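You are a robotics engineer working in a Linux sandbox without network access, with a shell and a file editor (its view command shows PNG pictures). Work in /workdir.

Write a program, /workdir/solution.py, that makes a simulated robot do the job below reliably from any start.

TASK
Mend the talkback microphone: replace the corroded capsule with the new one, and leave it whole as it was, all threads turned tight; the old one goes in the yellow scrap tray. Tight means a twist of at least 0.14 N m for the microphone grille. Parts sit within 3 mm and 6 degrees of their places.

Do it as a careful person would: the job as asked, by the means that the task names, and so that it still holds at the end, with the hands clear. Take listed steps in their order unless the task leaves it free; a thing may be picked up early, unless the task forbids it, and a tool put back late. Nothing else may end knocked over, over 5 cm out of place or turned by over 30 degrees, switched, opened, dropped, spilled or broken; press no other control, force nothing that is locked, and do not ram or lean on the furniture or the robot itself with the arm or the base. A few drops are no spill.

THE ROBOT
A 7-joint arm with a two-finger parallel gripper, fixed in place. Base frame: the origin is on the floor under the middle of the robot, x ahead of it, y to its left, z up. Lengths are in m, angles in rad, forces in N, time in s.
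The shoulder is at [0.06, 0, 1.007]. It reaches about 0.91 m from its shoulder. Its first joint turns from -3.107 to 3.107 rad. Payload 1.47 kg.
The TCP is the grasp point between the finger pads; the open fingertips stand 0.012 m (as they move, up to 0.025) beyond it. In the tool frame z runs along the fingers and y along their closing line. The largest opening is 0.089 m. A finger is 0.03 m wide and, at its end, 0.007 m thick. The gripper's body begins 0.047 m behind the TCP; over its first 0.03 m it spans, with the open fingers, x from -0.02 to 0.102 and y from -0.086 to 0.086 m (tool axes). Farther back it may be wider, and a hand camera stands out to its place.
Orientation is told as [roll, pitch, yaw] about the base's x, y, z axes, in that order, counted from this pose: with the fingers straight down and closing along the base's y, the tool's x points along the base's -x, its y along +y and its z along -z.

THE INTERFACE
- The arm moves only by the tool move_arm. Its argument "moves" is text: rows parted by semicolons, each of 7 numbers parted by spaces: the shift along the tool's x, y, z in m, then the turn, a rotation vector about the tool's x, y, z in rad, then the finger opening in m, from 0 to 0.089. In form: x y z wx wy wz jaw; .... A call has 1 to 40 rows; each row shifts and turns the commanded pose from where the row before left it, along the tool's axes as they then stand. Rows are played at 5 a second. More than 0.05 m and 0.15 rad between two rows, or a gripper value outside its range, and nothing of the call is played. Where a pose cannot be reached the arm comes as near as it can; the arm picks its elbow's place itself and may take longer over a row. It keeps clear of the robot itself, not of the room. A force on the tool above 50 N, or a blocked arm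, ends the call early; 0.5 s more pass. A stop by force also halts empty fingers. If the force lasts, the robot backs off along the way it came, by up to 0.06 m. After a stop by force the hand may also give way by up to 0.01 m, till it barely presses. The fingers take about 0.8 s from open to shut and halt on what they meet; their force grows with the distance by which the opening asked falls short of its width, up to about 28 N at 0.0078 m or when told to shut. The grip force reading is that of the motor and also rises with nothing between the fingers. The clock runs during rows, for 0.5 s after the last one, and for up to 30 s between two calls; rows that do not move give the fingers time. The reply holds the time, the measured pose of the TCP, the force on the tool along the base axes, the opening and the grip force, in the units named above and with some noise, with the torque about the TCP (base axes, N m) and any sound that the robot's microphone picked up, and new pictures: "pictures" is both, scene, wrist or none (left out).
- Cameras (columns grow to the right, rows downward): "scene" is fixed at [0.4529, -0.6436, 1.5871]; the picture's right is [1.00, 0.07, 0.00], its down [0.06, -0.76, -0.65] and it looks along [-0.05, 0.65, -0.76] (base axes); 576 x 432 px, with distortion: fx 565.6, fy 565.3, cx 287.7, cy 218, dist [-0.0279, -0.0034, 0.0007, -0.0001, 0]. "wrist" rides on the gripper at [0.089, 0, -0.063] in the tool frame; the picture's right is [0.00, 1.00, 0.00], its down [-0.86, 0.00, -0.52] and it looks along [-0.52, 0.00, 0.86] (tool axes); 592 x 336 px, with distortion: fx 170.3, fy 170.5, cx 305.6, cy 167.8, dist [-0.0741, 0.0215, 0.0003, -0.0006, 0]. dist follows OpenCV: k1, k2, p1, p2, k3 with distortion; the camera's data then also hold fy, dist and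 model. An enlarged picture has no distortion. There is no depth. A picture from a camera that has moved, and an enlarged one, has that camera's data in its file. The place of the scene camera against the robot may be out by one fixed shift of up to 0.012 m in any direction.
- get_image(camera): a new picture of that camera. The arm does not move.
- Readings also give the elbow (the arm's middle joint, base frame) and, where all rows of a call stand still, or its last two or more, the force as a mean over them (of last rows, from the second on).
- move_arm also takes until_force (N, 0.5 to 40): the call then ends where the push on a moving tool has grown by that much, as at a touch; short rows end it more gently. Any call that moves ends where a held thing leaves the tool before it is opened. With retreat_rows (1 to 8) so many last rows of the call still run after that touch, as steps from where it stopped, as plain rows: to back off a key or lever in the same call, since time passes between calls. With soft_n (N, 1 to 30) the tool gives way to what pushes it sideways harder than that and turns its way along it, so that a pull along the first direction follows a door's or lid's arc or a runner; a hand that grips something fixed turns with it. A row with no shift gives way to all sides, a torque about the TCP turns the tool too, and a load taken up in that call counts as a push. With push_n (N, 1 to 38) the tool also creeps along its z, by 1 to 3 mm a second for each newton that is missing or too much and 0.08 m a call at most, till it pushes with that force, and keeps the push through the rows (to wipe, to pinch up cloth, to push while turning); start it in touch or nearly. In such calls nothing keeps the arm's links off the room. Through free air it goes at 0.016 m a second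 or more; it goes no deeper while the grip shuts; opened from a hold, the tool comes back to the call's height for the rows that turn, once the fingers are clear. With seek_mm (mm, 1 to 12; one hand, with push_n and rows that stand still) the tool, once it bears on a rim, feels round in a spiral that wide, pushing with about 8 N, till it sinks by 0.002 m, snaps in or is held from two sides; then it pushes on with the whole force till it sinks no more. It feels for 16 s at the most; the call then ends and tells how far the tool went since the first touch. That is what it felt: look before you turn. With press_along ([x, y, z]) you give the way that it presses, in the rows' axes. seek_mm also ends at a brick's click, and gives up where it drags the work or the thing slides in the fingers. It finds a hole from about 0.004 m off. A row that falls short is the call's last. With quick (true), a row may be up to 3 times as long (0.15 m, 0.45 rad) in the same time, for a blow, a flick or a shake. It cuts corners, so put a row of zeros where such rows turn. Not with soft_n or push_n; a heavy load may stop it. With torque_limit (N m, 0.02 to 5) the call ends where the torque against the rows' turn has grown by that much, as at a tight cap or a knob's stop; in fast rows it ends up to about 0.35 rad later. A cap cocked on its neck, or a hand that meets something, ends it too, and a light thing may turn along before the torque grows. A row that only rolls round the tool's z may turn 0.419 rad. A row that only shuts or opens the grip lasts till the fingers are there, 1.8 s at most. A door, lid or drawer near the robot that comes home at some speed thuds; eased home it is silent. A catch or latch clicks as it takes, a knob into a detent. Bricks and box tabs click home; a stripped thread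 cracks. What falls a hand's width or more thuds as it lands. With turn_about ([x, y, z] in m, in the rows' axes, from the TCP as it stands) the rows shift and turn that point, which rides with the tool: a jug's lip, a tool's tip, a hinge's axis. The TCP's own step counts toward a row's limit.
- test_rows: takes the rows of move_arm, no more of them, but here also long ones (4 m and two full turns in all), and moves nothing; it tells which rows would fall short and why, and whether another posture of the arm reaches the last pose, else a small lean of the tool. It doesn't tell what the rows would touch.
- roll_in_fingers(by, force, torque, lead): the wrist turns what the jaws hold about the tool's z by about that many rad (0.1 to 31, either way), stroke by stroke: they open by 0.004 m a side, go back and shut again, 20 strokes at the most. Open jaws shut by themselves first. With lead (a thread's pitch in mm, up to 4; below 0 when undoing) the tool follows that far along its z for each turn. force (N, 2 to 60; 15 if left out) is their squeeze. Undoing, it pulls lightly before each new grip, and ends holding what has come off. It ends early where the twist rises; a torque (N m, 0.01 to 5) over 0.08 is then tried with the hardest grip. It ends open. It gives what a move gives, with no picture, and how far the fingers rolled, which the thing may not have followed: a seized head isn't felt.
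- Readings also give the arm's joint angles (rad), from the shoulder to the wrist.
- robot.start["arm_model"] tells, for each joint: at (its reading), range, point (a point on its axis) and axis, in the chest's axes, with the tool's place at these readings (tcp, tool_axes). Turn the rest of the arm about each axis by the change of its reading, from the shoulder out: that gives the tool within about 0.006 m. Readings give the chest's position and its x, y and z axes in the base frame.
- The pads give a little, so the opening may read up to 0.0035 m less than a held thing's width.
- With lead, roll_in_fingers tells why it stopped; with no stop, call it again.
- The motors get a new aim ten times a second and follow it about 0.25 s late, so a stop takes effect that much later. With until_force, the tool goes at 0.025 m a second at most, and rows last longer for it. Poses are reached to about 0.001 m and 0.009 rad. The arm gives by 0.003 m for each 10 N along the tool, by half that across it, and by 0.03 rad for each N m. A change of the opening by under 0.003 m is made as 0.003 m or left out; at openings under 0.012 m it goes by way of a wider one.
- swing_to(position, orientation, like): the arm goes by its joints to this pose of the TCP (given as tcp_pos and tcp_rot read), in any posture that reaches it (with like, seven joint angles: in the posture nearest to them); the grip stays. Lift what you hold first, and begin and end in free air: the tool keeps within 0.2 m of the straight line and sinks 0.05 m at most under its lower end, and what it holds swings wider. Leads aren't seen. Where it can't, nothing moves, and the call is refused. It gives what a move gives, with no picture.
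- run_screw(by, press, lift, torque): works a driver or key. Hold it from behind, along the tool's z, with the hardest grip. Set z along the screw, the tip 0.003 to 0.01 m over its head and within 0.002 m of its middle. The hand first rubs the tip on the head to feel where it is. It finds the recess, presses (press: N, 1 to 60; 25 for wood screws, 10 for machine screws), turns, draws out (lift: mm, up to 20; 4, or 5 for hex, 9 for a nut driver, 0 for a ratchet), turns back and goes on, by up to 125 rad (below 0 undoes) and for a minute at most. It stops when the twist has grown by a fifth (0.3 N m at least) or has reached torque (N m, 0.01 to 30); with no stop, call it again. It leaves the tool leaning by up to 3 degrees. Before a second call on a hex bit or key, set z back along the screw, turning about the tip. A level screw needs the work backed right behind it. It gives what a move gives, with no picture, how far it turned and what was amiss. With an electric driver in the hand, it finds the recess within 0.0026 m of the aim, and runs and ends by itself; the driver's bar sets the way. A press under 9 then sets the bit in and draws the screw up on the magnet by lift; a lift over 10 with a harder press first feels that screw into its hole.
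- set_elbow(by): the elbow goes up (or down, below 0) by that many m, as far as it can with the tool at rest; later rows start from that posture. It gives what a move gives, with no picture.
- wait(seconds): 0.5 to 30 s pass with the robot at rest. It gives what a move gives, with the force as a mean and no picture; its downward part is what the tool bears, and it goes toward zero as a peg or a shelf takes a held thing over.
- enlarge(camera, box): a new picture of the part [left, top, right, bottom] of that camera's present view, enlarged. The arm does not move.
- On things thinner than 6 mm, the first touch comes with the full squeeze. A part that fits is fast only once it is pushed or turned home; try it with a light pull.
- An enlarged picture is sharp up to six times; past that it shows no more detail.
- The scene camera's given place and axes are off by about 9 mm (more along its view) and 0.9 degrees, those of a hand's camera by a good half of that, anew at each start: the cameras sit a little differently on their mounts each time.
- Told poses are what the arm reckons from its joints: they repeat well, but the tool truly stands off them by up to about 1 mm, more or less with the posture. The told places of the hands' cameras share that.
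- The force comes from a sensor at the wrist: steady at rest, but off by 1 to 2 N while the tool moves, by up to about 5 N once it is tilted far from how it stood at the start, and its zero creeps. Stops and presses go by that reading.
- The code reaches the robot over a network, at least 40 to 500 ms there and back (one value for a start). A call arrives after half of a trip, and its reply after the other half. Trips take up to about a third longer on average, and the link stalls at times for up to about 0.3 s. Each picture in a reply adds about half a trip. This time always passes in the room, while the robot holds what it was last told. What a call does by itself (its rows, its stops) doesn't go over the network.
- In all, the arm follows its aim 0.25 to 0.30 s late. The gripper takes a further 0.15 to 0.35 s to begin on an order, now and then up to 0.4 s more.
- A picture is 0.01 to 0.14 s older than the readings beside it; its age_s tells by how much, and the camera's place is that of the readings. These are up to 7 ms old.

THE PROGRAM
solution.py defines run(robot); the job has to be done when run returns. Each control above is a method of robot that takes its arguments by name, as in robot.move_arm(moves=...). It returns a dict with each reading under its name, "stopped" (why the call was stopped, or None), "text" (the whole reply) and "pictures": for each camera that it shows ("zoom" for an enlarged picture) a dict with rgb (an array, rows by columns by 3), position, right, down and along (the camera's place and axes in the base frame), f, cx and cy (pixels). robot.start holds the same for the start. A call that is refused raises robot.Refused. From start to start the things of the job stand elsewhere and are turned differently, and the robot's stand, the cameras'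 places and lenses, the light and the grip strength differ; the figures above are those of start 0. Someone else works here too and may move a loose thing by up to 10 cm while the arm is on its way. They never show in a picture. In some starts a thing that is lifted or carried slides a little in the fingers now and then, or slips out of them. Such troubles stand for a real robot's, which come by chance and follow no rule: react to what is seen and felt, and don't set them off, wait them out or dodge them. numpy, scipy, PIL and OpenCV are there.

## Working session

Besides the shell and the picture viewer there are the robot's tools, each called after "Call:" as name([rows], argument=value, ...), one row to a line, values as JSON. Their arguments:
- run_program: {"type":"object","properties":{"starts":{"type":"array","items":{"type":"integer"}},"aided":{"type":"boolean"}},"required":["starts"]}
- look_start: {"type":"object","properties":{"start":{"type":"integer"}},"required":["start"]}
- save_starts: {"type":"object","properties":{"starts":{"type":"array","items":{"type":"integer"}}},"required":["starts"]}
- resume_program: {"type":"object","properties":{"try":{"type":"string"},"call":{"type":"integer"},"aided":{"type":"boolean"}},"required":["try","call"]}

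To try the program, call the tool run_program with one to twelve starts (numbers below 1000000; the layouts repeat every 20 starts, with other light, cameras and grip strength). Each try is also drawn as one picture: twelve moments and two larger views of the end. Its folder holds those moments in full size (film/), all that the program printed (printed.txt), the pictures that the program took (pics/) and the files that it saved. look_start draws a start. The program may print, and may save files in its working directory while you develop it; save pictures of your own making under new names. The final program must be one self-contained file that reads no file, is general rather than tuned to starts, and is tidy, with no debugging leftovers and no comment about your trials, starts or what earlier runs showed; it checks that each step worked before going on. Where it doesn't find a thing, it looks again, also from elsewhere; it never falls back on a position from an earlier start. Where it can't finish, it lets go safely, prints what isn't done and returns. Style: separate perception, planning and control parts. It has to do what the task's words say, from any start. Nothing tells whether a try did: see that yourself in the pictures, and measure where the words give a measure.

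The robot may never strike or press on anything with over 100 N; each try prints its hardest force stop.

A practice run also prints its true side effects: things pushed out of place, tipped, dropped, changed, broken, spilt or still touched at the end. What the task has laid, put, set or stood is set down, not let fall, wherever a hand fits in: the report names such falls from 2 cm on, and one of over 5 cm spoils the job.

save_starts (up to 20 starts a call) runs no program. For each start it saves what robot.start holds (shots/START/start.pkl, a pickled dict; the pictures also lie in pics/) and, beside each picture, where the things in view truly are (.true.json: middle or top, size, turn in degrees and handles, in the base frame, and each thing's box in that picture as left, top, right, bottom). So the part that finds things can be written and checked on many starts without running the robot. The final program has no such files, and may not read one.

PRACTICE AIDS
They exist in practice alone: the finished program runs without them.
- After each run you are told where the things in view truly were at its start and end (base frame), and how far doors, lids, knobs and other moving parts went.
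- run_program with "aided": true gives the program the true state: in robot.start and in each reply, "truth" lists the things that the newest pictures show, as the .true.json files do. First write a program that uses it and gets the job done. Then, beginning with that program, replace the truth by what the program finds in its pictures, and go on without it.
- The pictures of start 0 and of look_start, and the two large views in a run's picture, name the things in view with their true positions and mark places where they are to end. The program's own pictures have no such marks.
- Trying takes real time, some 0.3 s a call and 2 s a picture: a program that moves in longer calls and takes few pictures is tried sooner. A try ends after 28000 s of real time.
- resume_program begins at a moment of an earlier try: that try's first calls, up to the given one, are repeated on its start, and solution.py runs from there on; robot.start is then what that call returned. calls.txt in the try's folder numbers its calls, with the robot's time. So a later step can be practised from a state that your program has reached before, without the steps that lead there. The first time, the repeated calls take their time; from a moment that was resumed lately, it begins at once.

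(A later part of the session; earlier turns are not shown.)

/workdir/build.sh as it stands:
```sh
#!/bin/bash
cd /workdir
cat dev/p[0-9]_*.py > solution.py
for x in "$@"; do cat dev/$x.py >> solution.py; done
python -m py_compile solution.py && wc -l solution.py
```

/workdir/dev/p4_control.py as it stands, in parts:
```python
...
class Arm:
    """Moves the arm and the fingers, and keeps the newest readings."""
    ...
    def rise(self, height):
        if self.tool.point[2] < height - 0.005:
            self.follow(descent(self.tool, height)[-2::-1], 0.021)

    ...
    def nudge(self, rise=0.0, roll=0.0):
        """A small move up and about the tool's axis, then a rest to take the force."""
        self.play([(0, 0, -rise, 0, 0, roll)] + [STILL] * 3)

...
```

Call:
resume_program(try="023_start313", call=197, aided=true)

```text
start 313: the program ran to its end; ended at 425 s after 15 calls; force stops 0; side effects: mic foam is still touched; picture: runs/029_start313/film.png
truly, at the start (base frame, m): talkback microphone middle [0.485, -0.333, 0.916], turned 153.0 degrees; new capsule middle [0.417, -0.538, 0.865], turned 78.0 degrees; microphone grille middle [0.485, -0.333, 0.996], turned 153.0 degrees; yellow scrap tray top [0.615, -0.205, 0.854], turned -135.0 degrees; copper wire spool middle [0.442, -0.633, 0.87], turned -45.0 degrees; pickup bobbin middle [0.516, -0.559, 0.858], turned 49.0 degrees; pickup bobbin middle [0.587, -0.488, 0.858], turned 35.0 degrees; cross screwdriver middle [0.375, -0.728, 0.865], turned -35.0 degrees
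truly, at the end (base frame, m): talkback microphone middle [0.485, -0.333, 0.916], turned 153.0 degrees; foam liner middle [0.485, -0.333, 0.994], turned -141.0 degrees; microphone grille middle [0.385, -0.427, 0.878], turned 152.0 degrees; corroded capsule middle [0.605, -0.2, 0.869], turned 168.0 degrees; yellow scrap tray top [0.615, -0.205, 0.854], turned -135.0 degrees; yellow scrap tray middle [0.615, -0.205, 0.862], turned -135.0 degrees; pickup bobbin middle [0.587, -0.488, 0.858], turned 35.0 degrees; vacuum tube middle [0.694, -0.381, 0.884], turned -135.0 degrees; vacuum tube middle [0.726, -0.349, 0.884], turned -135.0 degrees; pickup bobbin middle [0.516, -0.559, 0.858], turned 49.0 degrees; tube holder block middle [0.742, -0.332, 0.86], turned -45.0 degrees; vacuum tube middle [0.759, -0.316, 0.884], turned -135.0 degrees; pickup winder reset button middle [0.66, -0.568, 0.924], slid to -0.0 (shut 0.0, open 0.003); pickup winder start button middle [0.631, -0.596, 0.924], slid to -0.0 (shut 0.0, open 0.003); tube tester test button middle [0.764, -0.474, 0.934], slid to -0.0 (shut 0.0, open 0.003); vacuum tube middle [0.791, -0.284, 0.884], turned -135.0 degrees
truly, parts that move: pickup winder reset button slides from 0 (shut) to 3 (open) mm: -0 at the start, -0 to -0 on the way, -0 at the end; pickup winder start button slides from 0 (shut) to 3 (open) mm: -0 at the start, -0 to -0 on the way, -0 at the end; tube tester test button slides from 0 (shut) to 3 (open) mm: -0 at the start, -0 to -0 on the way, -0 at the end
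/workdir/runs/029_start313 ['stopped', 'text', 'time_s', 'tcp_pos', 'tcp_rot', 'wrist_force', 'wrist_torque', 'opening', 'grasp_force', 'joint angles', 'elbow', "joints allow a turn about the tool's z of", 'chest position', 'chest axes', 'truth', 'arm_model']
firm [ 0.4849 -0.3338  1.0353] o0.0304 g1.7 Fz0.1 ([0.485, -0.333, 1.024], -140.0, 0)  
eased [ 0.4849 -0.3338  1.0353] o0.0343 g0.0 Fz0.0 ([0.485, -0.333, 0.994], -141.0, 0)  
down [ 0.4849 -0.3338  1.0322] o0.0343 g0.1 Fz0.2 ([0.485, -0.333, 0.994], -141.0, 0)  
down [ 0.485  -0.3339  1.0319] o0.0348 g0.8 Fz3.8 ([0.485, -0.333, 0.994], -141.0, 0)  
down [ 0.4854 -0.3342  1.0315] o0.0348 g1.2 Fz6.5 ([0.485, -0.333, 0.994], -141.0, 0)  
down [ 0.4854 -0.3341  1.0315] o0.0348 g4.4 Fz10.7 ([0.485, -0.333, 0.994], -141.0, 0)  
down [ 0.4854 -0.3341  1.0315] o0.0352 g3.8 Fz14.9 ([0.485, -0.333, 0.994], -141.0, 0)
```

```bash
cd /workdir && cat > dev/exp2.py <<'E'


def run(robot):
    arm = Arm(robot); arm.jaw = 0.0346
    def peek(tag):
        o = robot.enlarge(camera="wrist", box=[255,130,355,280])
        T={x['name']:x for x in o['truth']}
        f=T.get('foam liner')
        print(tag, arm.tool.point.round(4), 'o%.4f g%.1f Fz%.1f'%(arm.opening,arm.squeeze,arm.lift), f and (f['centre'],f['yaw'],f.get('tilt')), (arm.stop or '')[:50], arm.sounds)
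    for i in range(4):
        arm.nudge(); print('o%.4f g%.1f'%(arm.opening,arm.squeeze),end='; ')
    peek('settled')
    arm.rise(1.07); peek('up')
    for i in range(8):
        arm.nudge(); print('o%.4f g%.1f'%(arm.opening,arm.squeeze),end='; ')
    peek('later')
E
./build.sh exp2
```

```text
1585 solution.py
```

Call:
resume_program(try="023_start304", call=310, aided=true)

```text
start 304: the program ran to its end; ended at 595 s after 16 calls; force stops 0; side effects: mic foam is still touched; picture: runs/030_start304/film.png
truly, at the start (base frame, m): talkback microphone middle [0.555, -0.341, 0.916], turned -139.0 degrees; new capsule middle [0.383, -0.482, 0.865], turned 45.0 degrees; microphone grille middle [0.555, -0.341, 0.996], turned -139.0 degrees; yellow scrap tray top [0.615, -0.205, 0.854], turned -135.0 degrees
truly, at the end (base frame, m): talkback microphone middle [0.434, -0.478, 0.916], turned -137.0 degrees; foam liner middle [0.404, -0.259, 1.057], turned -137.0 degrees; microphone grille middle [0.426, -0.387, 0.878], turned 80.0 degrees; corroded capsule middle [0.617, -0.204, 0.869], turned 10.0 degrees; yellow scrap tray top [0.615, -0.205, 0.854], turned -135.0 degrees; yellow scrap tray middle [0.615, -0.205, 0.862], turned -135.0 degrees; pickup bobbin middle [0.587, -0.488, 0.858], turned 35.0 degrees; vacuum tube middle [0.694, -0.381, 0.884], turned -135.0 degrees; vacuum tube middle [0.726, -0.348, 0.884], turned -135.0 degrees; pickup bobbin middle [0.516, -0.558, 0.858], turned 49.0 degrees; vacuum tube middle [0.759, -0.316, 0.884], turned -135.0 degrees; tube holder block middle [0.743, -0.332, 0.86], turned -45.0 degrees; pickup winder reset button middle [0.66, -0.568, 0.924], slid to -0.0 (shut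 0.0, open 0.003); vacuum tube middle [0.791, -0.283, 0.884], turned -135.0 degrees; pickup winder start button middle [0.632, -0.596, 0.924], slid to -0.0 (shut 0.0, open 0.003); tube tester test button middle [0.764, -0.473, 0.934], slid to -0.0 (shut 0.0, open 0.003)
truly, parts that move: pickup winder reset button slides from 0 (shut) to 3 (open) mm: -0 at the start, -0 to -0 on the way, -0 at the end; pickup winder start button slides from 0 (shut) to 3 (open) mm: -0 at the start, -0 to -0 on the way, -0 at the end; tube tester test button slides from 0 (shut) to 3 (open) mm: -0 at the start, -0 to -0 on the way, -0 at the end
o0.0352 g1.5; o0.0352 g1.5; o0.0352 g1.8; o0.0352 g1.2; settled [ 0.4109 -0.2656  0.8798] o0.0352 g1.2 Fz0.1 ([0.404, -0.259, 0.868], -137.0, 90)  
up [ 0.4101 -0.2654  1.0693] o0.0352 g1.6 Fz0.0 ([0.404, -0.259, 1.057], -137.0, 90)  
o0.0352 g1.7; o0.0352 g1.8; o0.0352 g1.5; o0.0352 g1.8; o0.0352 g1.7; o0.0352 g1.8; o0.0352 g0.7; o0.0352 g1.4; later [ 0.4102 -0.2654  1.0695] o0.0352 g1.4 Fz-0.1 ([0.404, -0.259, 1.057], -137.0, 90)
```

```bash
cd /workdir; ls dev; wc -l dev/p[0-9]_*.py; cat dev/p0_*.py dev/p1_*.py
```

```text
bundle.py
col.py
common.py
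debug_tail.py
ed.py
exp1.py
exp2.py
good_v1.py
inject_template.py
mkinj.sh
p0_head.py
p1_things.py
p2_see.py
p3_plan.py
p4_control.py
p5_job.py
t1.py
t10.py
t11.py
t12.py
t13.py
t14.py
t15.py
t2.py
t3.py
t4.py
t5.py
t6.py
t7.py
t8.py
t9.py
   85 dev/p0_head.py
  159 dev/p1_things.py
  400 dev/p2_see.py
  179 dev/p3_plan.py
  145 dev/p4_control.py
  601 dev/p5_job.py
 1569 total
"""Mends the talkback microphone.

The grille is unscrewed and the foam liner lifted off, the corroded capsule goes into the scrap
tray, the new capsule is pressed home, and liner and grille go back on, the grille turned tight.

The file has four parts: the things, perception, planning and control; the job is at its end.
Lengths are in m, angles in rad, forces in N, all in the robot's base frame unless noted.
"""
from collections import namedtuple
from itertools import combinations

import cv2
import numpy as np
from scipy.spatial.transform import Rotation

X, Y, UP = np.eye(3)


def unit(vector):
    return vector / np.maximum(np.linalg.norm(vector, axis=-1, keepdims=True), 1e-12)


def turn(vector):
    """The matrix of a rotation vector."""
    return Rotation.from_rotvec(vector).as_matrix()


def wrap(angle):
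    return (angle + np.pi) % (2 * np.pi) - np.pi


def heading(angle):
    return np.array([np.cos(angle), np.sin(angle), 0.0])


def bearing(vector):
    return np.arctan2(vector[1], vector[0])


def at_height(point, height):
    return np.array([point[0], point[1], height])


def level_distance(a, b):
    return np.linalg.norm((np.asarray(a) - b)[..., :2], axis=-1)


def grid(half, step):
    """Level offsets that fill a disc."""
    line = np.arange(-round(half / step), round(half / step) + 1) * step
    points = np.stack(np.meshgrid(line, line, [0.0]), -1).reshape(-1, 3)
    return points[np.linalg.norm(points, axis=1) <= half + 1e-9]


class Pose(namedtuple("Pose", "point axes")):
    """A frame: its origin, and its axes as the columns of a matrix."""

    @property
    def axis(self):
        return self.axes[:, 2]

    @property
    def lean(self):
        return np.arccos(np.clip(self.axis[2], -1, 1))

    def place(self, points):
        return self.point + np.asarray(points) @ self.axes.T

    def local(self, points):
        return (np.asarray(points) - self.point) @ self.axes

    def carry(self, other):
        """Where a pose that is given in this frame stands."""
        return Pose(self.place(other.point), self.axes @ other.axes)

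    def inverse(self):
        return Pose(-self.point @ self.axes, self.axes.T)

    def shifted(self, offset):
        return Pose(self.point + offset, self.axes)


def upright(point):
    return Pose(np.array(point, float), np.eye(3))


# ---------------------------------------------------------------------------------------------
# The things
# ---------------------------------------------------------------------------------------------

# Colours as tints: brightness, redness and yellowness against those of the bench's wood.
# Chrome mirrors the bench.
WOOD = CHROME = (0.0, 0.0, 0.0)
TEAL = (-0.18, -1.22, -0.52)
BLACK = (-0.58, -0.20, -0.16)
ORANGE = (-0.18, 0.90, 0.57)
MESH = (-0.12, -0.55, -0.45)
YELLOW = (-0.11, 0.06, 1.20)
GOLD = (-0.02, 0.04, 0.75)
BRASS = (-0.20, 0.22, 0.72)
RUST = (-0.65, 1.30, 0.80)
TARNISH = (-0.16, 0.05, 0.03)


class Solid:
    """A solid about the z axis. Its profile runs from foot to top in rows of radius (mm), height (mm)
    and the colour of the band that follows. It is round unless a section scales the radius by angle."""

    SECTORS = 72

    def __init__(self, profile, section=np.ones_like):
        self.profile, self.section = profile, section
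        knots, colours = [], []
        for (r0, z0, colour), (r1, z1, _) in zip(profile, profile[1:]):
            pieces = int(np.ceil(np.hypot(r1 - r0, z1 - z0) / 2.5))
            knots += list(np.linspace((r0, z0), (r1, z1), pieces, endpoint=False))
            colours += [colour] * pieces
        self.knots = np.array(knots + [profile[-1][:2]]) / 1000
        self.colours = np.array(colours)
        self.radius, self.height = self.knots.max(0)
        angles = np.arange(self.SECTORS) * 2 * np.pi / self.SECTORS
        self.corners = self._spin(angles)
        self.rims = self._spin(angles + np.pi / self.SECTORS)
        self.faces = (self.rims[1:] + self.rims[:-1]) / 2
        self.around = np.roll(self.corners, -1, 1) - self.corners
        self.normals = unit(np.cross(unit(self.around[1:] + self.around[:-1]), np.diff(self.rims, axis=0)))
        self.hull = self.corners[:, ::6].reshape(-1, 3)

    def _spin(self, angles):
        r, z = self.knots[:, :1] * self.section(angles), self.knots[:, 1:]
        return np.stack(np.broadcast_arrays(r * np.cos(angles), r * np.sin(angles), z), -1)

    def middle(self, pose):
        return pose.place(UP * self.height / 2)

    def contains(self, points, skin=0.0):
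        """Which points lie deeper than skin inside."""
        x, y, z = np.moveaxis(points, -1, 0)
        girth = np.interp(z, self.knots[1:-1, 1], self.knots[1:-1, 0]) * self.section(np.arctan2(y, x))
        return (z > skin) & (z < self.height - skin) & (np.hypot(x, y) < girth - skin)

    def blocks(self, starts, directions, skin=0.0004):
        """Which rays run through the solid."""
        steps = np.arange(0.002, 1.5 * np.hypot(self.height, 2 * self.radius), 0.002)
        return self.contains(starts[:, None] + directions[:, None] * steps[:, None], skin).any(1)

    def facing(self, eye):
        return np.einsum("kjc,kjc->kj", self.normals, eye - self.faces) > 0

    def edges(self, eye):
        """The outline and the colour borders seen from eye, in the solid's frame: points, their
        tangents, a point on the inner side of each, and the inner and the outer colour."""
        seen = self.facing(eye)
        colour = np.broadcast_to(self.colours[:, None], self.faces.shape)
        rims = (self.rims[1:-1], self.around[1:-1], lambda a: a[:-1], lambda a: a[1:])
        seams = ((self.corners[1:] + self.corners[:-1]) / 2, np.diff(self.corners, axis=0),
                 lambda a: np.roll(a, 1, 1), lambda a: a)
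        found = []
        for points, tangents, one, other in (rims, seams):
            border = one(seen) & other(seen) & (one(colour) != other(colour)).any(-1)
            for inner, outer, pick in ((one, other, border | one(seen) & ~other(seen)),
                                       (other, one, other(seen) & ~one(seen))):
                beyond = np.where(border[pick][:, None], outer(colour)[pick], WOOD)
                inside = inner(self.faces)[pick] - 0.002 * inner(self.normals)[pick] * ~border[pick][:, None]
                found.append((points[pick], tangents[pick], inside, inner(colour)[pick], beyond, border[pick]))
        points, tangents, inside, inner, outer, border = (np.concatenate(a) for a in zip(*found))
        sight = unit(eye - points)
        keep = (np.linalg.norm(inner - outer, axis=1) > 0.3) & (np.linalg.norm(np.cross(unit(tangents), sight), axis=1) > 0.3)
        keep &= ~self.blocks(points, sight) & (border | ~self.blocks(points, -sight))
        return points[keep], tangents[keep], inside[keep], inner[keep], outer[keep]


def capsule(side, face):
    return Solid([(0, 0, BLACK), (12, 0, BLACK), (12, 7.4, side), (12, 27.4, BLACK), (12, 30.8, BLACK),
                  (10, 30.8, face), (0, 30.8, face)])


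NEW, OLD = capsule(CHROME, GOLD), capsule(RUST, TARNISH)
LINER = Solid([(0, 0, BLACK), (14, 0, ORANGE), (18.4, 0, ORANGE), (18.4, 31.4, ORANGE), (15.9, 36.4, ORANGE),
               (8.5, 38.5, ORANGE), (0, 38.5, ORANGE)])
GRILLE = Solid([(0, 0, MESH), (21, 0, CHROME), (24.7, 0, CHROME), (24.7, 10.1, MESH), (25.6, 21, MESH),
                (26.6, 24.7, CHROME), (27.2, 24.7, CHROME), (27.2, 28.7, MESH), (26.4, 34, MESH),
                (24.4, 44.5, MESH), (17.7, 53, MESH), (8, 56, MESH), (0, 57.2, MESH)])

BODY = [(0, 0, TEAL), (57.8, 0, TEAL), (57.8, 9.8, TEAL), (52, 11, TEAL), (7.5, 24, TEAL), (7.5, 59, TEAL),
        (9.6, 59, TEAL), (17.7, 73, TEAL), (24.3, 108, TEAL), (24.3, 118, TEAL)]
THREAD = [(20.8, 118, BRASS), (20.8, 125, BRASS)]
PEG = [(5.1, 125, BLACK), (5.1, 131, BLACK), (4.5, 132, BLACK), (0, 132, BLACK)]
SHOULDER, DECK = 0.118, 0.125


def topped(below, part, height):
    """The microphone with a part on it."""
    side = [row for row in part.profile if row[1] > 0 or row[0] == max(r for r, z, _ in part.profile if z == 0)]
    return Solid(below + [(r, z + 1000 * height, colour) for r, z, colour in side])


BARE = Solid(BODY + THREAD + PEG)
WITH_OLD, WITH_NEW, WITH_LINER = (topped(BODY + THREAD, part, DECK) for part in (OLD, NEW, LINER))
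WHOLE = topped(BODY, GRILLE, SHOULDER)
TRAY_FLOOR = 0.004
TRAY = Solid([(0, 0, YELLOW), (43, 0, YELLOW), (44, 25, YELLOW), (41, 25, YELLOW), (40, 4, YELLOW), (0, 4, YELLOW)],
             lambda a: (np.cos(a) ** 8 / 1.11 ** 8 + np.sin(a) ** 8) ** -0.125)


def rest(solid, axes):
    """The solid turned so, with its middle over the origin and its lowest point on the level."""
    pose = Pose(np.zeros(3), axes)
    return pose.shifted(-at_height(solid.middle(pose), pose.place(solid.corners)[..., 2].min()))


def toppled(solid):
    """The poses of a solid on its side, and on its head."""
    sideways = [turn(UP * yaw) @ turn(Y * np.pi / 2) for yaw in np.arange(24) * np.pi / 12]
    return [rest(solid, axes) for axes in sideways + [turn(Y * np.pi)]]


class Thing:
    """A thing of the job and its last known pose. `stress` weighs the three tints by how well they
    give it away; `standing` and `lying` are the ways in which it may rest on the bench."""

    def __init__(self, name, solid, stress=(1, 1, 1), standing=None, lying=()):
        self.name, self.solid, self.stress = name, solid, np.array(stress, np.float32)
        self.standing, self.lying = standing or [upright((0, 0, 0))], list(lying)
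        self.pose = None

    @property
    def middle(self):
        return self.solid.middle(self.pose)

    @property
    def hull(self):
        return self.pose.place(self.solid.hull)


class Part(Thing):
    """A part of the microphone. Seated, its top is at the height `top` above the bench; without it,
    the microphone ends at the height `below`."""

    def __init__(self, name, solid, seat, below, stress=(1, 1, 1), soft=False):
        super().__init__(name, solid, stress, lying=toppled(solid))
        self.top, self.below, self.soft = seat + solid.height, below, soft
        self.width = 2 * solid.radius
```

```bash
cd /workdir; cat dev/p2_*.py
```

```text
# ---------------------------------------------------------------------------------------------
# Perception
# ---------------------------------------------------------------------------------------------

BENCH_LEVELS = np.arange(0.65, 1.0, 0.08)
TINT = np.array([[1 / 6, 1 / 6, 1 / 6], [3, -3, 0], [0, 1.5, -1.5]], np.float32)


def fingertip(opening):
    """How far the fingertips stand beyond the TCP."""
    return 0.025 - 0.013 * (opening / 0.089) ** 2


class Camera:
    """What is learnt about a camera: the error of its mount and how the bench's wood looks in it."""

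    def __init__(self):
        self.mount = upright((0, 0, 0))
        self.wood = np.array([165.0, 125.0, 80.0])


class View:
    """A picture, the camera that took it and, in `hidden`, the pixels that are of no use.
    Unless `over_wood` is cleared, things in it are taken to stand out against the bench."""

    def __init__(self, picture, camera):
        self.camera = camera
        self.rgb = np.asarray(picture["rgb"], np.float32)
        self.told = Pose(np.array(picture["position"], float),
                         np.array([picture[key] for key in ("right", "down", "along")], float).T)
        self.focal = np.array([picture["f"], picture.get("fy") or picture["f"]])
        self.centre = np.array([picture["cx"], picture["cy"]])
        self.lens = np.zeros(5) if picture.get("dist") is None else np.array(picture["dist"], float)
        self.size = np.array(self.rgb.shape[1::-1])
        self.hidden = np.zeros(self.rgb.shape[:2], np.uint8)
        self.over_wood = True
        self._tints = {}

    @property
    def eye(self):
        return self.told.carry(self.camera.mount)

    def project(self, points, eye=None):
        """The pixels of points; those behind the camera fall far outside the picture."""
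        local = (eye or self.eye).local(points)
        x, y = np.moveaxis(local[..., :2] / np.maximum(local[..., 2:], 1e-4), -1, 0)
        k1, k2, p1, p2, k3 = self.lens
        rr = np.minimum(x * x + y * y, 6.0)
        scale = 1 + rr * (k1 + rr * (k2 + rr * k3))
        bent = np.stack([x * scale + 2 * p1 * x * y + p2 * (rr + 2 * x * x),
                         y * scale + 2 * p2 * x * y + p1 * (rr + 2 * y * y)], -1)
        return np.where(local[..., 2:] > 1e-4, np.clip(bent * self.focal + self.centre, -1e4, 1e4), -1e4)

    def on_level(self, pixels, height):
        """Where the rays of pixels meet a level plane; far off where they do not."""
        matrix = np.array([[self.focal[0], 0, self.centre[0]], [0, self.focal[1], self.centre[1]], [0, 0, 1]])
        flat = cv2.undistortPoints(np.array(pixels, float).reshape(-1, 1, 2), matrix, self.lens)[:, 0]
        rays = np.c_[flat, np.ones(len(flat))] @ self.eye.axes.T
        return self.eye.point + rays * ((height - self.eye.point[2]) / np.minimum(rays[:, 2:], -1e-3))

    def scale(self, point):
        """Pixels per m at a point."""
        return self.focal[0] / max(self.eye.local(point)[2], 0.02)

    def tints(self, blur=0.7):
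        blur = max(0.7, round(blur * 2) / 2)
        key = (blur, *self.camera.wood)
        if key not in self._tints:
            ratio = (cv2.GaussianBlur(self.rgb, (0, 0), blur) + 4) / (self.camera.wood + 4)
            self._tints[key] = (np.log(ratio) @ TINT.T).astype(np.float32)
        return self._tints[key]

    def shows(self, pixels):
        """Which pixels lie in the picture and are not hidden."""
        inside = ((pixels >= 1) & (pixels <= self.size - 2)).all(-1)
        return inside & (sample(self.hidden, pixels, cv2.INTER_NEAREST) == 0)

    def hide(self, points, margin=0.001):
        """Hides what lies behind the hull of the points."""
        points = np.reshape(points, (-1, 3))
        points = points[self.eye.local(points)[:, 2] > 0.01]
        if len(points) >= 3:
            hull = cv2.convexHull(self.project(points).round().astype(np.int32))
            cv2.fillConvexPoly(self.hidden, hull, 1)
            cv2.polylines(self.hidden, [hull], True, 1, 1 + int(2 * margin * self.scale(points.mean(0))))

    def hide_microphone(self, pose):
        base = WHOLE.hull[:, 2] < 0.025
        self.hide(pose.place(WHOLE.hull[base]))
        self.hide(pose.place(WHOLE.hull[~base]), 0.003)

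    def hide_fingers(self, tool, opening):
        tip, pad = fingertip(opening), opening / 2
        for side in (-1, 1):
            for front, back, thick in ((tip, tip - 0.02, 0.007), (tip - 0.014, -0.045, 0.016)):
                self.hide(tool.place([(x, side * y, z) for x in (-0.015, 0.015) for y in (pad, pad + thick)
                                      for z in (front, back)]))


def sample(image, pixels, method=cv2.INTER_LINEAR):
    flat = np.reshape(pixels, (-1, 2)).astype(np.float32)
    padded = np.zeros((len(flat) // 1024 + 1, 1024, 2), np.float32)
    padded.reshape(-1, 2)[:len(flat)] = flat
    values = cv2.remap(image, padded, None, method, borderMode=cv2.BORDER_REPLICATE)
    return values.reshape(-1, *image.shape[2:])[:len(flat)].reshape(np.shape(pixels)[:-1] + image.shape[2:])


Outline = namedtuple("Outline", "points pixels normals inner outer")


def outline(solid, pose, view):
    """The edges of a solid in a view; the normals point from the inner colour to the outer."""
    points, tangents, inside, inner, outer = solid.edges(pose.local(view.eye.point))
    pixels = view.project(pose.place(points))
    along = unit(view.project(pose.place(points + 0.01 * tangents)) - pixels)
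    normals = along[:, ::-1] * [1, -1]
    normals *= np.sign(np.sum(normals * (pixels - view.project(pose.place(inside))), 1))[:, None]
    return Outline(points, pixels, normals, inner, outer)


def contrast(inner_tints, outer_tints, expected):
    """How much of the expected step in colour is there: 1 for all of it."""
    return np.sum((inner_tints - outer_tints) * expected, -1) / np.sum(expected ** 2, -1)


def find_edges(solid, pose, view, reach):
    """Looks for each edge of the solid within reach of where it should be. Gives the outline,
    how far off each edge was found (in pixels), and a weight for it."""
    edge = outline(solid, pose, view)
    if not len(edge.points):
        return edge, np.zeros(0), np.zeros(0)
    scale = view.scale(pose.place(edge.points).mean(0))
    step = max(0.5, reach * scale / 20)
    gap = max(2, round(0.0007 * scale / step))
    count = int(np.ceil(reach * scale / step)) + 1
    offsets = np.arange(-count - gap, count + gap + 1) * step
    probes = edge.pixels[:, None] + edge.normals[:, None] * offsets[:, None]
    tints, usable = sample(view.tints(0.0004 * scale), probes), view.shows(probes)
    strength = contrast(tints[:, :-2 * gap], tints[:, 2 * gap:], (edge.inner - edge.outer)[:, None])
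    if not view.over_wood:
        strength = np.linalg.norm(tints[:, :-2 * gap] - tints[:, 2 * gap:], axis=-1) / 0.5
    strength *= usable[:, :-2 * gap] & usable[:, 2 * gap:]
    offsets = offsets[gap:-gap]
    best = 1 + np.argmax((np.minimum(strength, 0.6 + 0.4 * strength) * (1 - 0.5 * (offsets / offsets[-1]) ** 2))[:, 1:-1], 1)
    before, peak, after = (strength[np.arange(len(best)), best + i] for i in (-1, 0, 1))
    shift = np.clip((before - after) / np.minimum(2 * (before + after - 2 * peak), -1e-6), -1, 1)
    weight = np.clip((peak - 0.15) / 0.35, 0, 1) * (before > 0) * (after > 0)
    shown = usable[:, count] & usable[:, count + 2 * gap]
    return Outline(*(a[shown] for a in edge)), (offsets[best] + shift * step)[shown], weight[shown]


Fit = namedtuple("Fit", "pose match edges")


def align(solid, pose, views, slack, frame=np.eye(3), reach=0.004, mount_slack=None):
    """Fits a solid to its edges in the views. The slack tells how far it may be expected to shift
    along and turn about the frame's axes. With mount_slack the camera's mount is fitted too."""
    camera = views[0].camera
    mount = camera.mount
    slack = np.r_[slack, np.zeros(6) if mount_slack is None else mount_slack]
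    free = np.flatnonzero(slack)
    pivot = solid.middle(pose)

    def unpack(values):
        change = np.zeros(12)
        change[free] = values * slack[free]
        axes = turn(frame @ change[3:6]) @ pose.axes
        moved = Pose(pivot + frame @ change[:3] - axes[:, 2] * solid.height / 2, axes)
        return moved, mount.carry(Pose(change[6:9], turn(change[9:])))

    def misses(values):
        moved, tried = unpack(values)
        return np.concatenate([
            (np.sum((view.project(moved.place(edge.points), view.told.carry(tried)) - edge.pixels) * edge.normals, 1)
             - offsets) / view.scale(pivot) for view, (edge, offsets, _) in zip(views, found)])

    values = np.zeros(len(free))
    for span in np.maximum(reach * 0.6 ** np.arange(6), 0.001):
        moved, camera.mount = unpack(values)
        found = [find_edges(solid, moved, view, span) for view in views]
        weight = np.concatenate([weights for _, _, weights in found])
        if len(weight) < 12:
            return Fit(pose, 0.0, 0)
        for _ in range(4):
            miss = misses(values)
            slope = np.stack([(misses(values + 0.01 * step) - miss) / 0.01 for step in np.eye(len(free))], 1)
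            trust = weight / (1 + (miss / (0.25 * span)) ** 2) ** 2 / 0.001 ** 2
            values -= np.linalg.solve(slope.T @ (slope * trust[:, None]) + np.eye(len(free)),
                                      slope.T @ (trust * miss) + values)
    moved, camera.mount = unpack(values)
    return Fit(moved, np.mean(weight * (np.abs(misses(values)) < 0.0007)), len(weight))


def bare_wood(view):
    """Which pixels show the bench: large patches of its colour."""
    light, red, yellow = np.moveaxis(view.tints(1.0), -1, 0)
    wood = (light > -0.45) & (light < 0.25) & (np.hypot(red - 0.04, yellow - 0.07) < 0.33) & (view.hidden == 0)
    wood = cv2.morphologyEx(wood.astype(np.uint8), cv2.MORPH_OPEN, np.ones((5, 5), np.uint8))
    _, patches, sizes, _ = cv2.connectedComponentsWithStats(wood)
    return wood * (sizes[patches, cv2.CC_STAT_AREA] > 0.015 * wood.size)


def level_grid(centre, half, cell):
    line = np.arange(-round(half / cell), round(half / cell) + 1) * cell
    return centre + np.stack(np.meshgrid(line, line, [0.0], indexing="ij"), -1)[:, :, 0]


def suspects(solid, view, centre, half, count):
    """Places round the centre, on its level, where something of the solid's size has wood about it."""
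    places = level_grid(centre, half, solid.radius / 5)
    pixels = view.project(places + UP * min(solid.height / 2, 0.02))
    shown = view.shows(pixels).astype(np.float32)

    def mean(values, spread):
        return (cv2.GaussianBlur((values * shown).astype(np.float32), (0, 0), spread)
                / (cv2.GaussianBlur(shown, (0, 0), spread) + 0.05))

    light, red, yellow = np.moveaxis(sample(view.tints(), pixels), -1, 0)
    odd = np.clip(np.hypot(red, yellow) / 0.4 + np.abs(light - mean(light, 5)) / 0.15 - 0.7, 0, 1)
    score = (mean(odd, 4) - 0.9 * mean(odd, 10)) * (1.1 - mean(odd, 10)) * shown
    peaks = (score >= cv2.dilate(score, np.ones((9, 9), np.uint8))) & (score > 0.03)
    return places[peaks][np.argsort(-score[peaks])[:count]]


def portrait(solid, pose, view, centre, zoom, half):
    """How the solid would look against wood, in a patch about the given pixel, at the given zoom."""
    fine = 3
    corners = ((view.project(pose.place(solid.corners)) - centre) * zoom + half + 0.5) * fine - 0.5
    ahead = np.roll(corners, -1, 1)
    quads = np.stack([corners[:-1], ahead[:-1], ahead[1:], corners[1:]], 2).round().astype(np.int32)
    seen = solid.facing(pose.local(view.eye.point))
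    patch = np.zeros(((2 * half + 1) * fine,) * 2 + (3,), np.float32)
    for band, colour in enumerate(solid.colours):
        cv2.fillPoly(patch, list(quads[band, seen[band]]), colour.tolist())
    patch = cv2.resize(patch, (2 * half + 1,) * 2, interpolation=cv2.INTER_AREA)
    return cv2.GaussianBlur(patch, (0, 0), max(0.8, 1.0 * zoom))


def sweep(thing, view, poses, place, play):
    """Slides each pose over the bench within play of a place. Gives the best likeness, up to 1, and its pose."""
    solid, poses = thing.solid, [pose.shifted(place) for pose in poses]
    middle = solid.middle(poses[0])
    centre, scale = view.project(middle), view.scale(middle)
    zoom = 14 / (solid.radius * scale)
    half = int(1.3 * zoom * max(np.abs(view.project(pose.place(solid.hull)) - centre).max() for pose in poses[::3])) + 1
    margin = int(play * scale * zoom) + 1
    if half > 100:
        return 0.0, poses[0]
    pixels = centre + level_grid(0, half + margin, 1)[..., 1::-1] / zoom
    seen = sample(view.tints(0.8 / zoom), pixels) * view.shows(pixels)[..., None] * thing.stress
    best = (0.0, poses[0])
    for pose in poses:
        model = portrait(solid, pose, view, centre, zoom, half) * thing.stress
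        energy = np.sum((model - model.mean((0, 1))) ** 2) + 1e-6
        gain = cv2.matchTemplate(seen, model, cv2.TM_CCOEFF) / energy
        likeness = cv2.matchTemplate(seen, model, cv2.TM_CCOEFF_NORMED) * np.clip(gain / 0.6, 0, 1)
        _, score, _, peak = cv2.minMaxLoc(likeness)
        if score > best[0]:
            start, end = view.on_level([centre, centre + (np.array(peak) - margin) / zoom], solid.middle(pose)[2])
            best = (score, pose.shifted(end - start))
    return best


def candidates(thing, view, centre, half, poses, count=8):
    """Scored guesses at where the thing is in a wide view, the best first."""
    guesses = [sweep(thing, view, poses, place, 0.012 + thing.solid.radius / 3)
               for place in suspects(thing.solid, view, centre, half, count)]
    return sorted(guesses, key=lambda guess: -guess[0])


def refine(solid, pose, view):
    """Fits a solid that rests on the bench, and may also swivel if it lies on its side."""
    return align(solid, pose, [view], [0.004, 0.004, 0, 0, 0, 0.2 * (abs(pose.axis[2]) < 0.5)])


def recognise(thing, view, place, play):
    """How a thing rests near a place, from a close view: a score, up to 1, and the pose."""
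    def refined(score, pose):
        fit = refine(thing.solid, pose, view)
        return (score + fit.match) / 2, fit.pose

    standing = sweep(thing, view, thing.standing, place, play)
    if not thing.lying:
        return standing
    standing = refined(*standing)
    if standing[0] > 0.85:
        return standing
    lying = sorted((sweep(thing, view, [pose], place, play) for pose in thing.lying), key=lambda guess: -guess[0])
    return max([standing] + [refined(*guess) for guess in lying[:8]], key=lambda guess: guess[0])


def in_fingers(solid, pose, tool, view):
    """Fits a held solid that may have slid down from its pose, or tipped between the pads."""
    view.over_wood = False
    frame = np.c_[np.cross(tool.axes[:, 1], UP), tool.axes[:, 1], UP]
    return max((align(solid, pose.shifted(-drop * UP), [view], [0.0007, 0, 0.003, 0, 0.08, 0], frame, 0.003)
                for drop in np.arange(-0.003, 0.034, 0.003)), key=lambda fit: fit.match)


def wood_around(views, foot):
    """The colour of the bench round the microphone's base."""
    ring = foot + np.array([r * heading(a) for r in (0.075, 0.09, 0.105) for a in np.arange(0, 2 * np.pi, 0.1)])
    return np.median(np.concatenate([sample(v.rgb, v.project(ring))[v.shows(v.project(ring))] for v in views]), 0)


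def spot_microphone(microphone, view):
    """Tries the microphone on each spot that is less red than its surroundings, with the bench at
    several levels. Gives the best likeness and its pose."""
    red = view.tints()[..., 1] * (view.hidden == 0)
    guesses = [(0.0, None)]
    for spread in (6, 13):
        spot = cv2.GaussianBlur(red, (0, 0), 2.5 * spread) - cv2.GaussianBlur(red, (0, 0), spread)
        peaks = spot >= cv2.dilate(spot, np.ones((2 * spread + 1,) * 2, np.uint8))
        for pixel in np.argwhere(peaks)[np.argsort(-spot[peaks])[:6], ::-1]:
            places = [view.on_level([pixel], level + 0.015)[0] - 0.015 * UP for level in BENCH_LEVELS]
            guesses += [sweep(microphone, view, microphone.standing, place, 0.04) for place in places
                        if level_distance(place, 0) < 1.0]
    return max(guesses, key=lambda guess: guess[0])


def crossing(lines):
    """The point nearest to lines that are each given by two points."""
    across = [np.eye(3) - np.outer(unit(b - a), unit(b - a)) for a, b in lines]
    return np.linalg.lstsq(sum(across), sum(m @ a for m, (a, _) in zip(across, lines)), rcond=None)[0]


def pinpoint(lines):
    """Where the best pair of scored sight lines meets at a fair angle, or None."""
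    for _, *pair in sorted(((a[0] + b[0], a[1:], b[1:]) for a, b in combinations(lines, 2)), key=lambda row: -row[0]):
        point = crossing(pair)
        rays = [unit(end - start) for start, end in pair]
        if (np.linalg.norm(np.cross(*rays)) > 0.15 and BENCH_LEVELS[0] - 0.1 < point[2] < BENCH_LEVELS[-1] + 0.1
                and np.linalg.norm(np.cross(point - pair[0][0], rays[0])) < 0.025):
            return point
    return None


def is_bare(view, place, radius):
    """Whether a view leaves no doubt that a disc on the bench is bare."""
    pixels = view.project(place + grid(radius, 0.004))
    pixels = pixels[view.shows(pixels)]
    return len(pixels) == 0 or sample(bare_wood(view), pixels, cv2.INTER_NEAREST).mean() > 0.8


class Chart:
    """The bench round a point, in cells: how high something may stand on each, and which are bare.
    A ray that ends on wood has crossed only free space."""

    CELL, HALF, LAYER, LAYERS = 0.005, 0.55, 0.015, 14

    def __init__(self, centre):
        self.centre = centre
        self.cells = level_grid(centre, self.HALF, self.CELL)
        self.ceiling = np.full(self.cells.shape[:2], self.LAYER * self.LAYERS)
        self.looks, self.votes = np.zeros((2,) + self.ceiling.shape)

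    def index(self, points):
        cells = np.round(((points - self.centre)[..., :2] + self.HALF) / self.CELL).astype(int)
        return tuple(np.moveaxis(np.clip(cells, 0, len(self.cells) - 1), -1, 0))

    def add(self, view):
        wood = bare_wood(view)
        near = level_distance(self.cells, view.eye.point) < 0.5
        for height in np.arange(self.LAYERS) * self.LAYER:
            pixels = view.project(self.cells + height * UP)
            shown = view.shows(pixels) & near
            free = shown & (sample(wood, pixels, cv2.INTER_NEAREST) > 0)
            self.ceiling[free] = np.minimum(self.ceiling[free], height)
            if height == 0:
                self.looks += shown
                self.votes += free

    def forget(self, thing):
        """Takes a thing off the chart: loose things are kept track of by their poses."""
        under = np.zeros(self.ceiling.shape, np.uint8)
        under[self.index(thing.pose.place(thing.solid.corners))] = 1
        under = cv2.dilate(under, np.ones((7, 7), np.uint8)) > 0
        self.ceiling[under], self.looks[under], self.votes[under] = 0, 2, 2

    def doubt(self, point):
        """Marks a place as unfit to stand things on."""
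        self.votes[level_distance(self.cells, point) < 0.02] = 0

    @property
    def bare(self):
        bare = ((self.votes >= 2) & (self.votes >= 0.5 * self.looks)).astype(np.uint8)
        return cv2.morphologyEx(bare, cv2.MORPH_CLOSE, np.ones((2, 2), np.uint8)) > 0

    def heights(self, things):
        """The heights with these things on the bench. The gap between robot and bench is free."""
        reach = level_distance(self.cells, 0)
        sector = ((np.arctan2(self.cells[..., 1], self.cells[..., 0]) + np.pi) / 0.05).astype(int)
        edge = np.full(sector.max() + 1, np.inf)
        np.minimum.at(edge, sector[self.bare], reach[self.bare])
        heights = np.where(np.isfinite(edge[sector]) & (reach < edge[sector] + 0.02), 0, self.ceiling)
        for thing in things:
            points = thing.pose.place(thing.solid.corners).reshape(-1, 3)
            np.maximum.at(heights, self.index(points), points[:, 2] - self.centre[2])
        return heights
```

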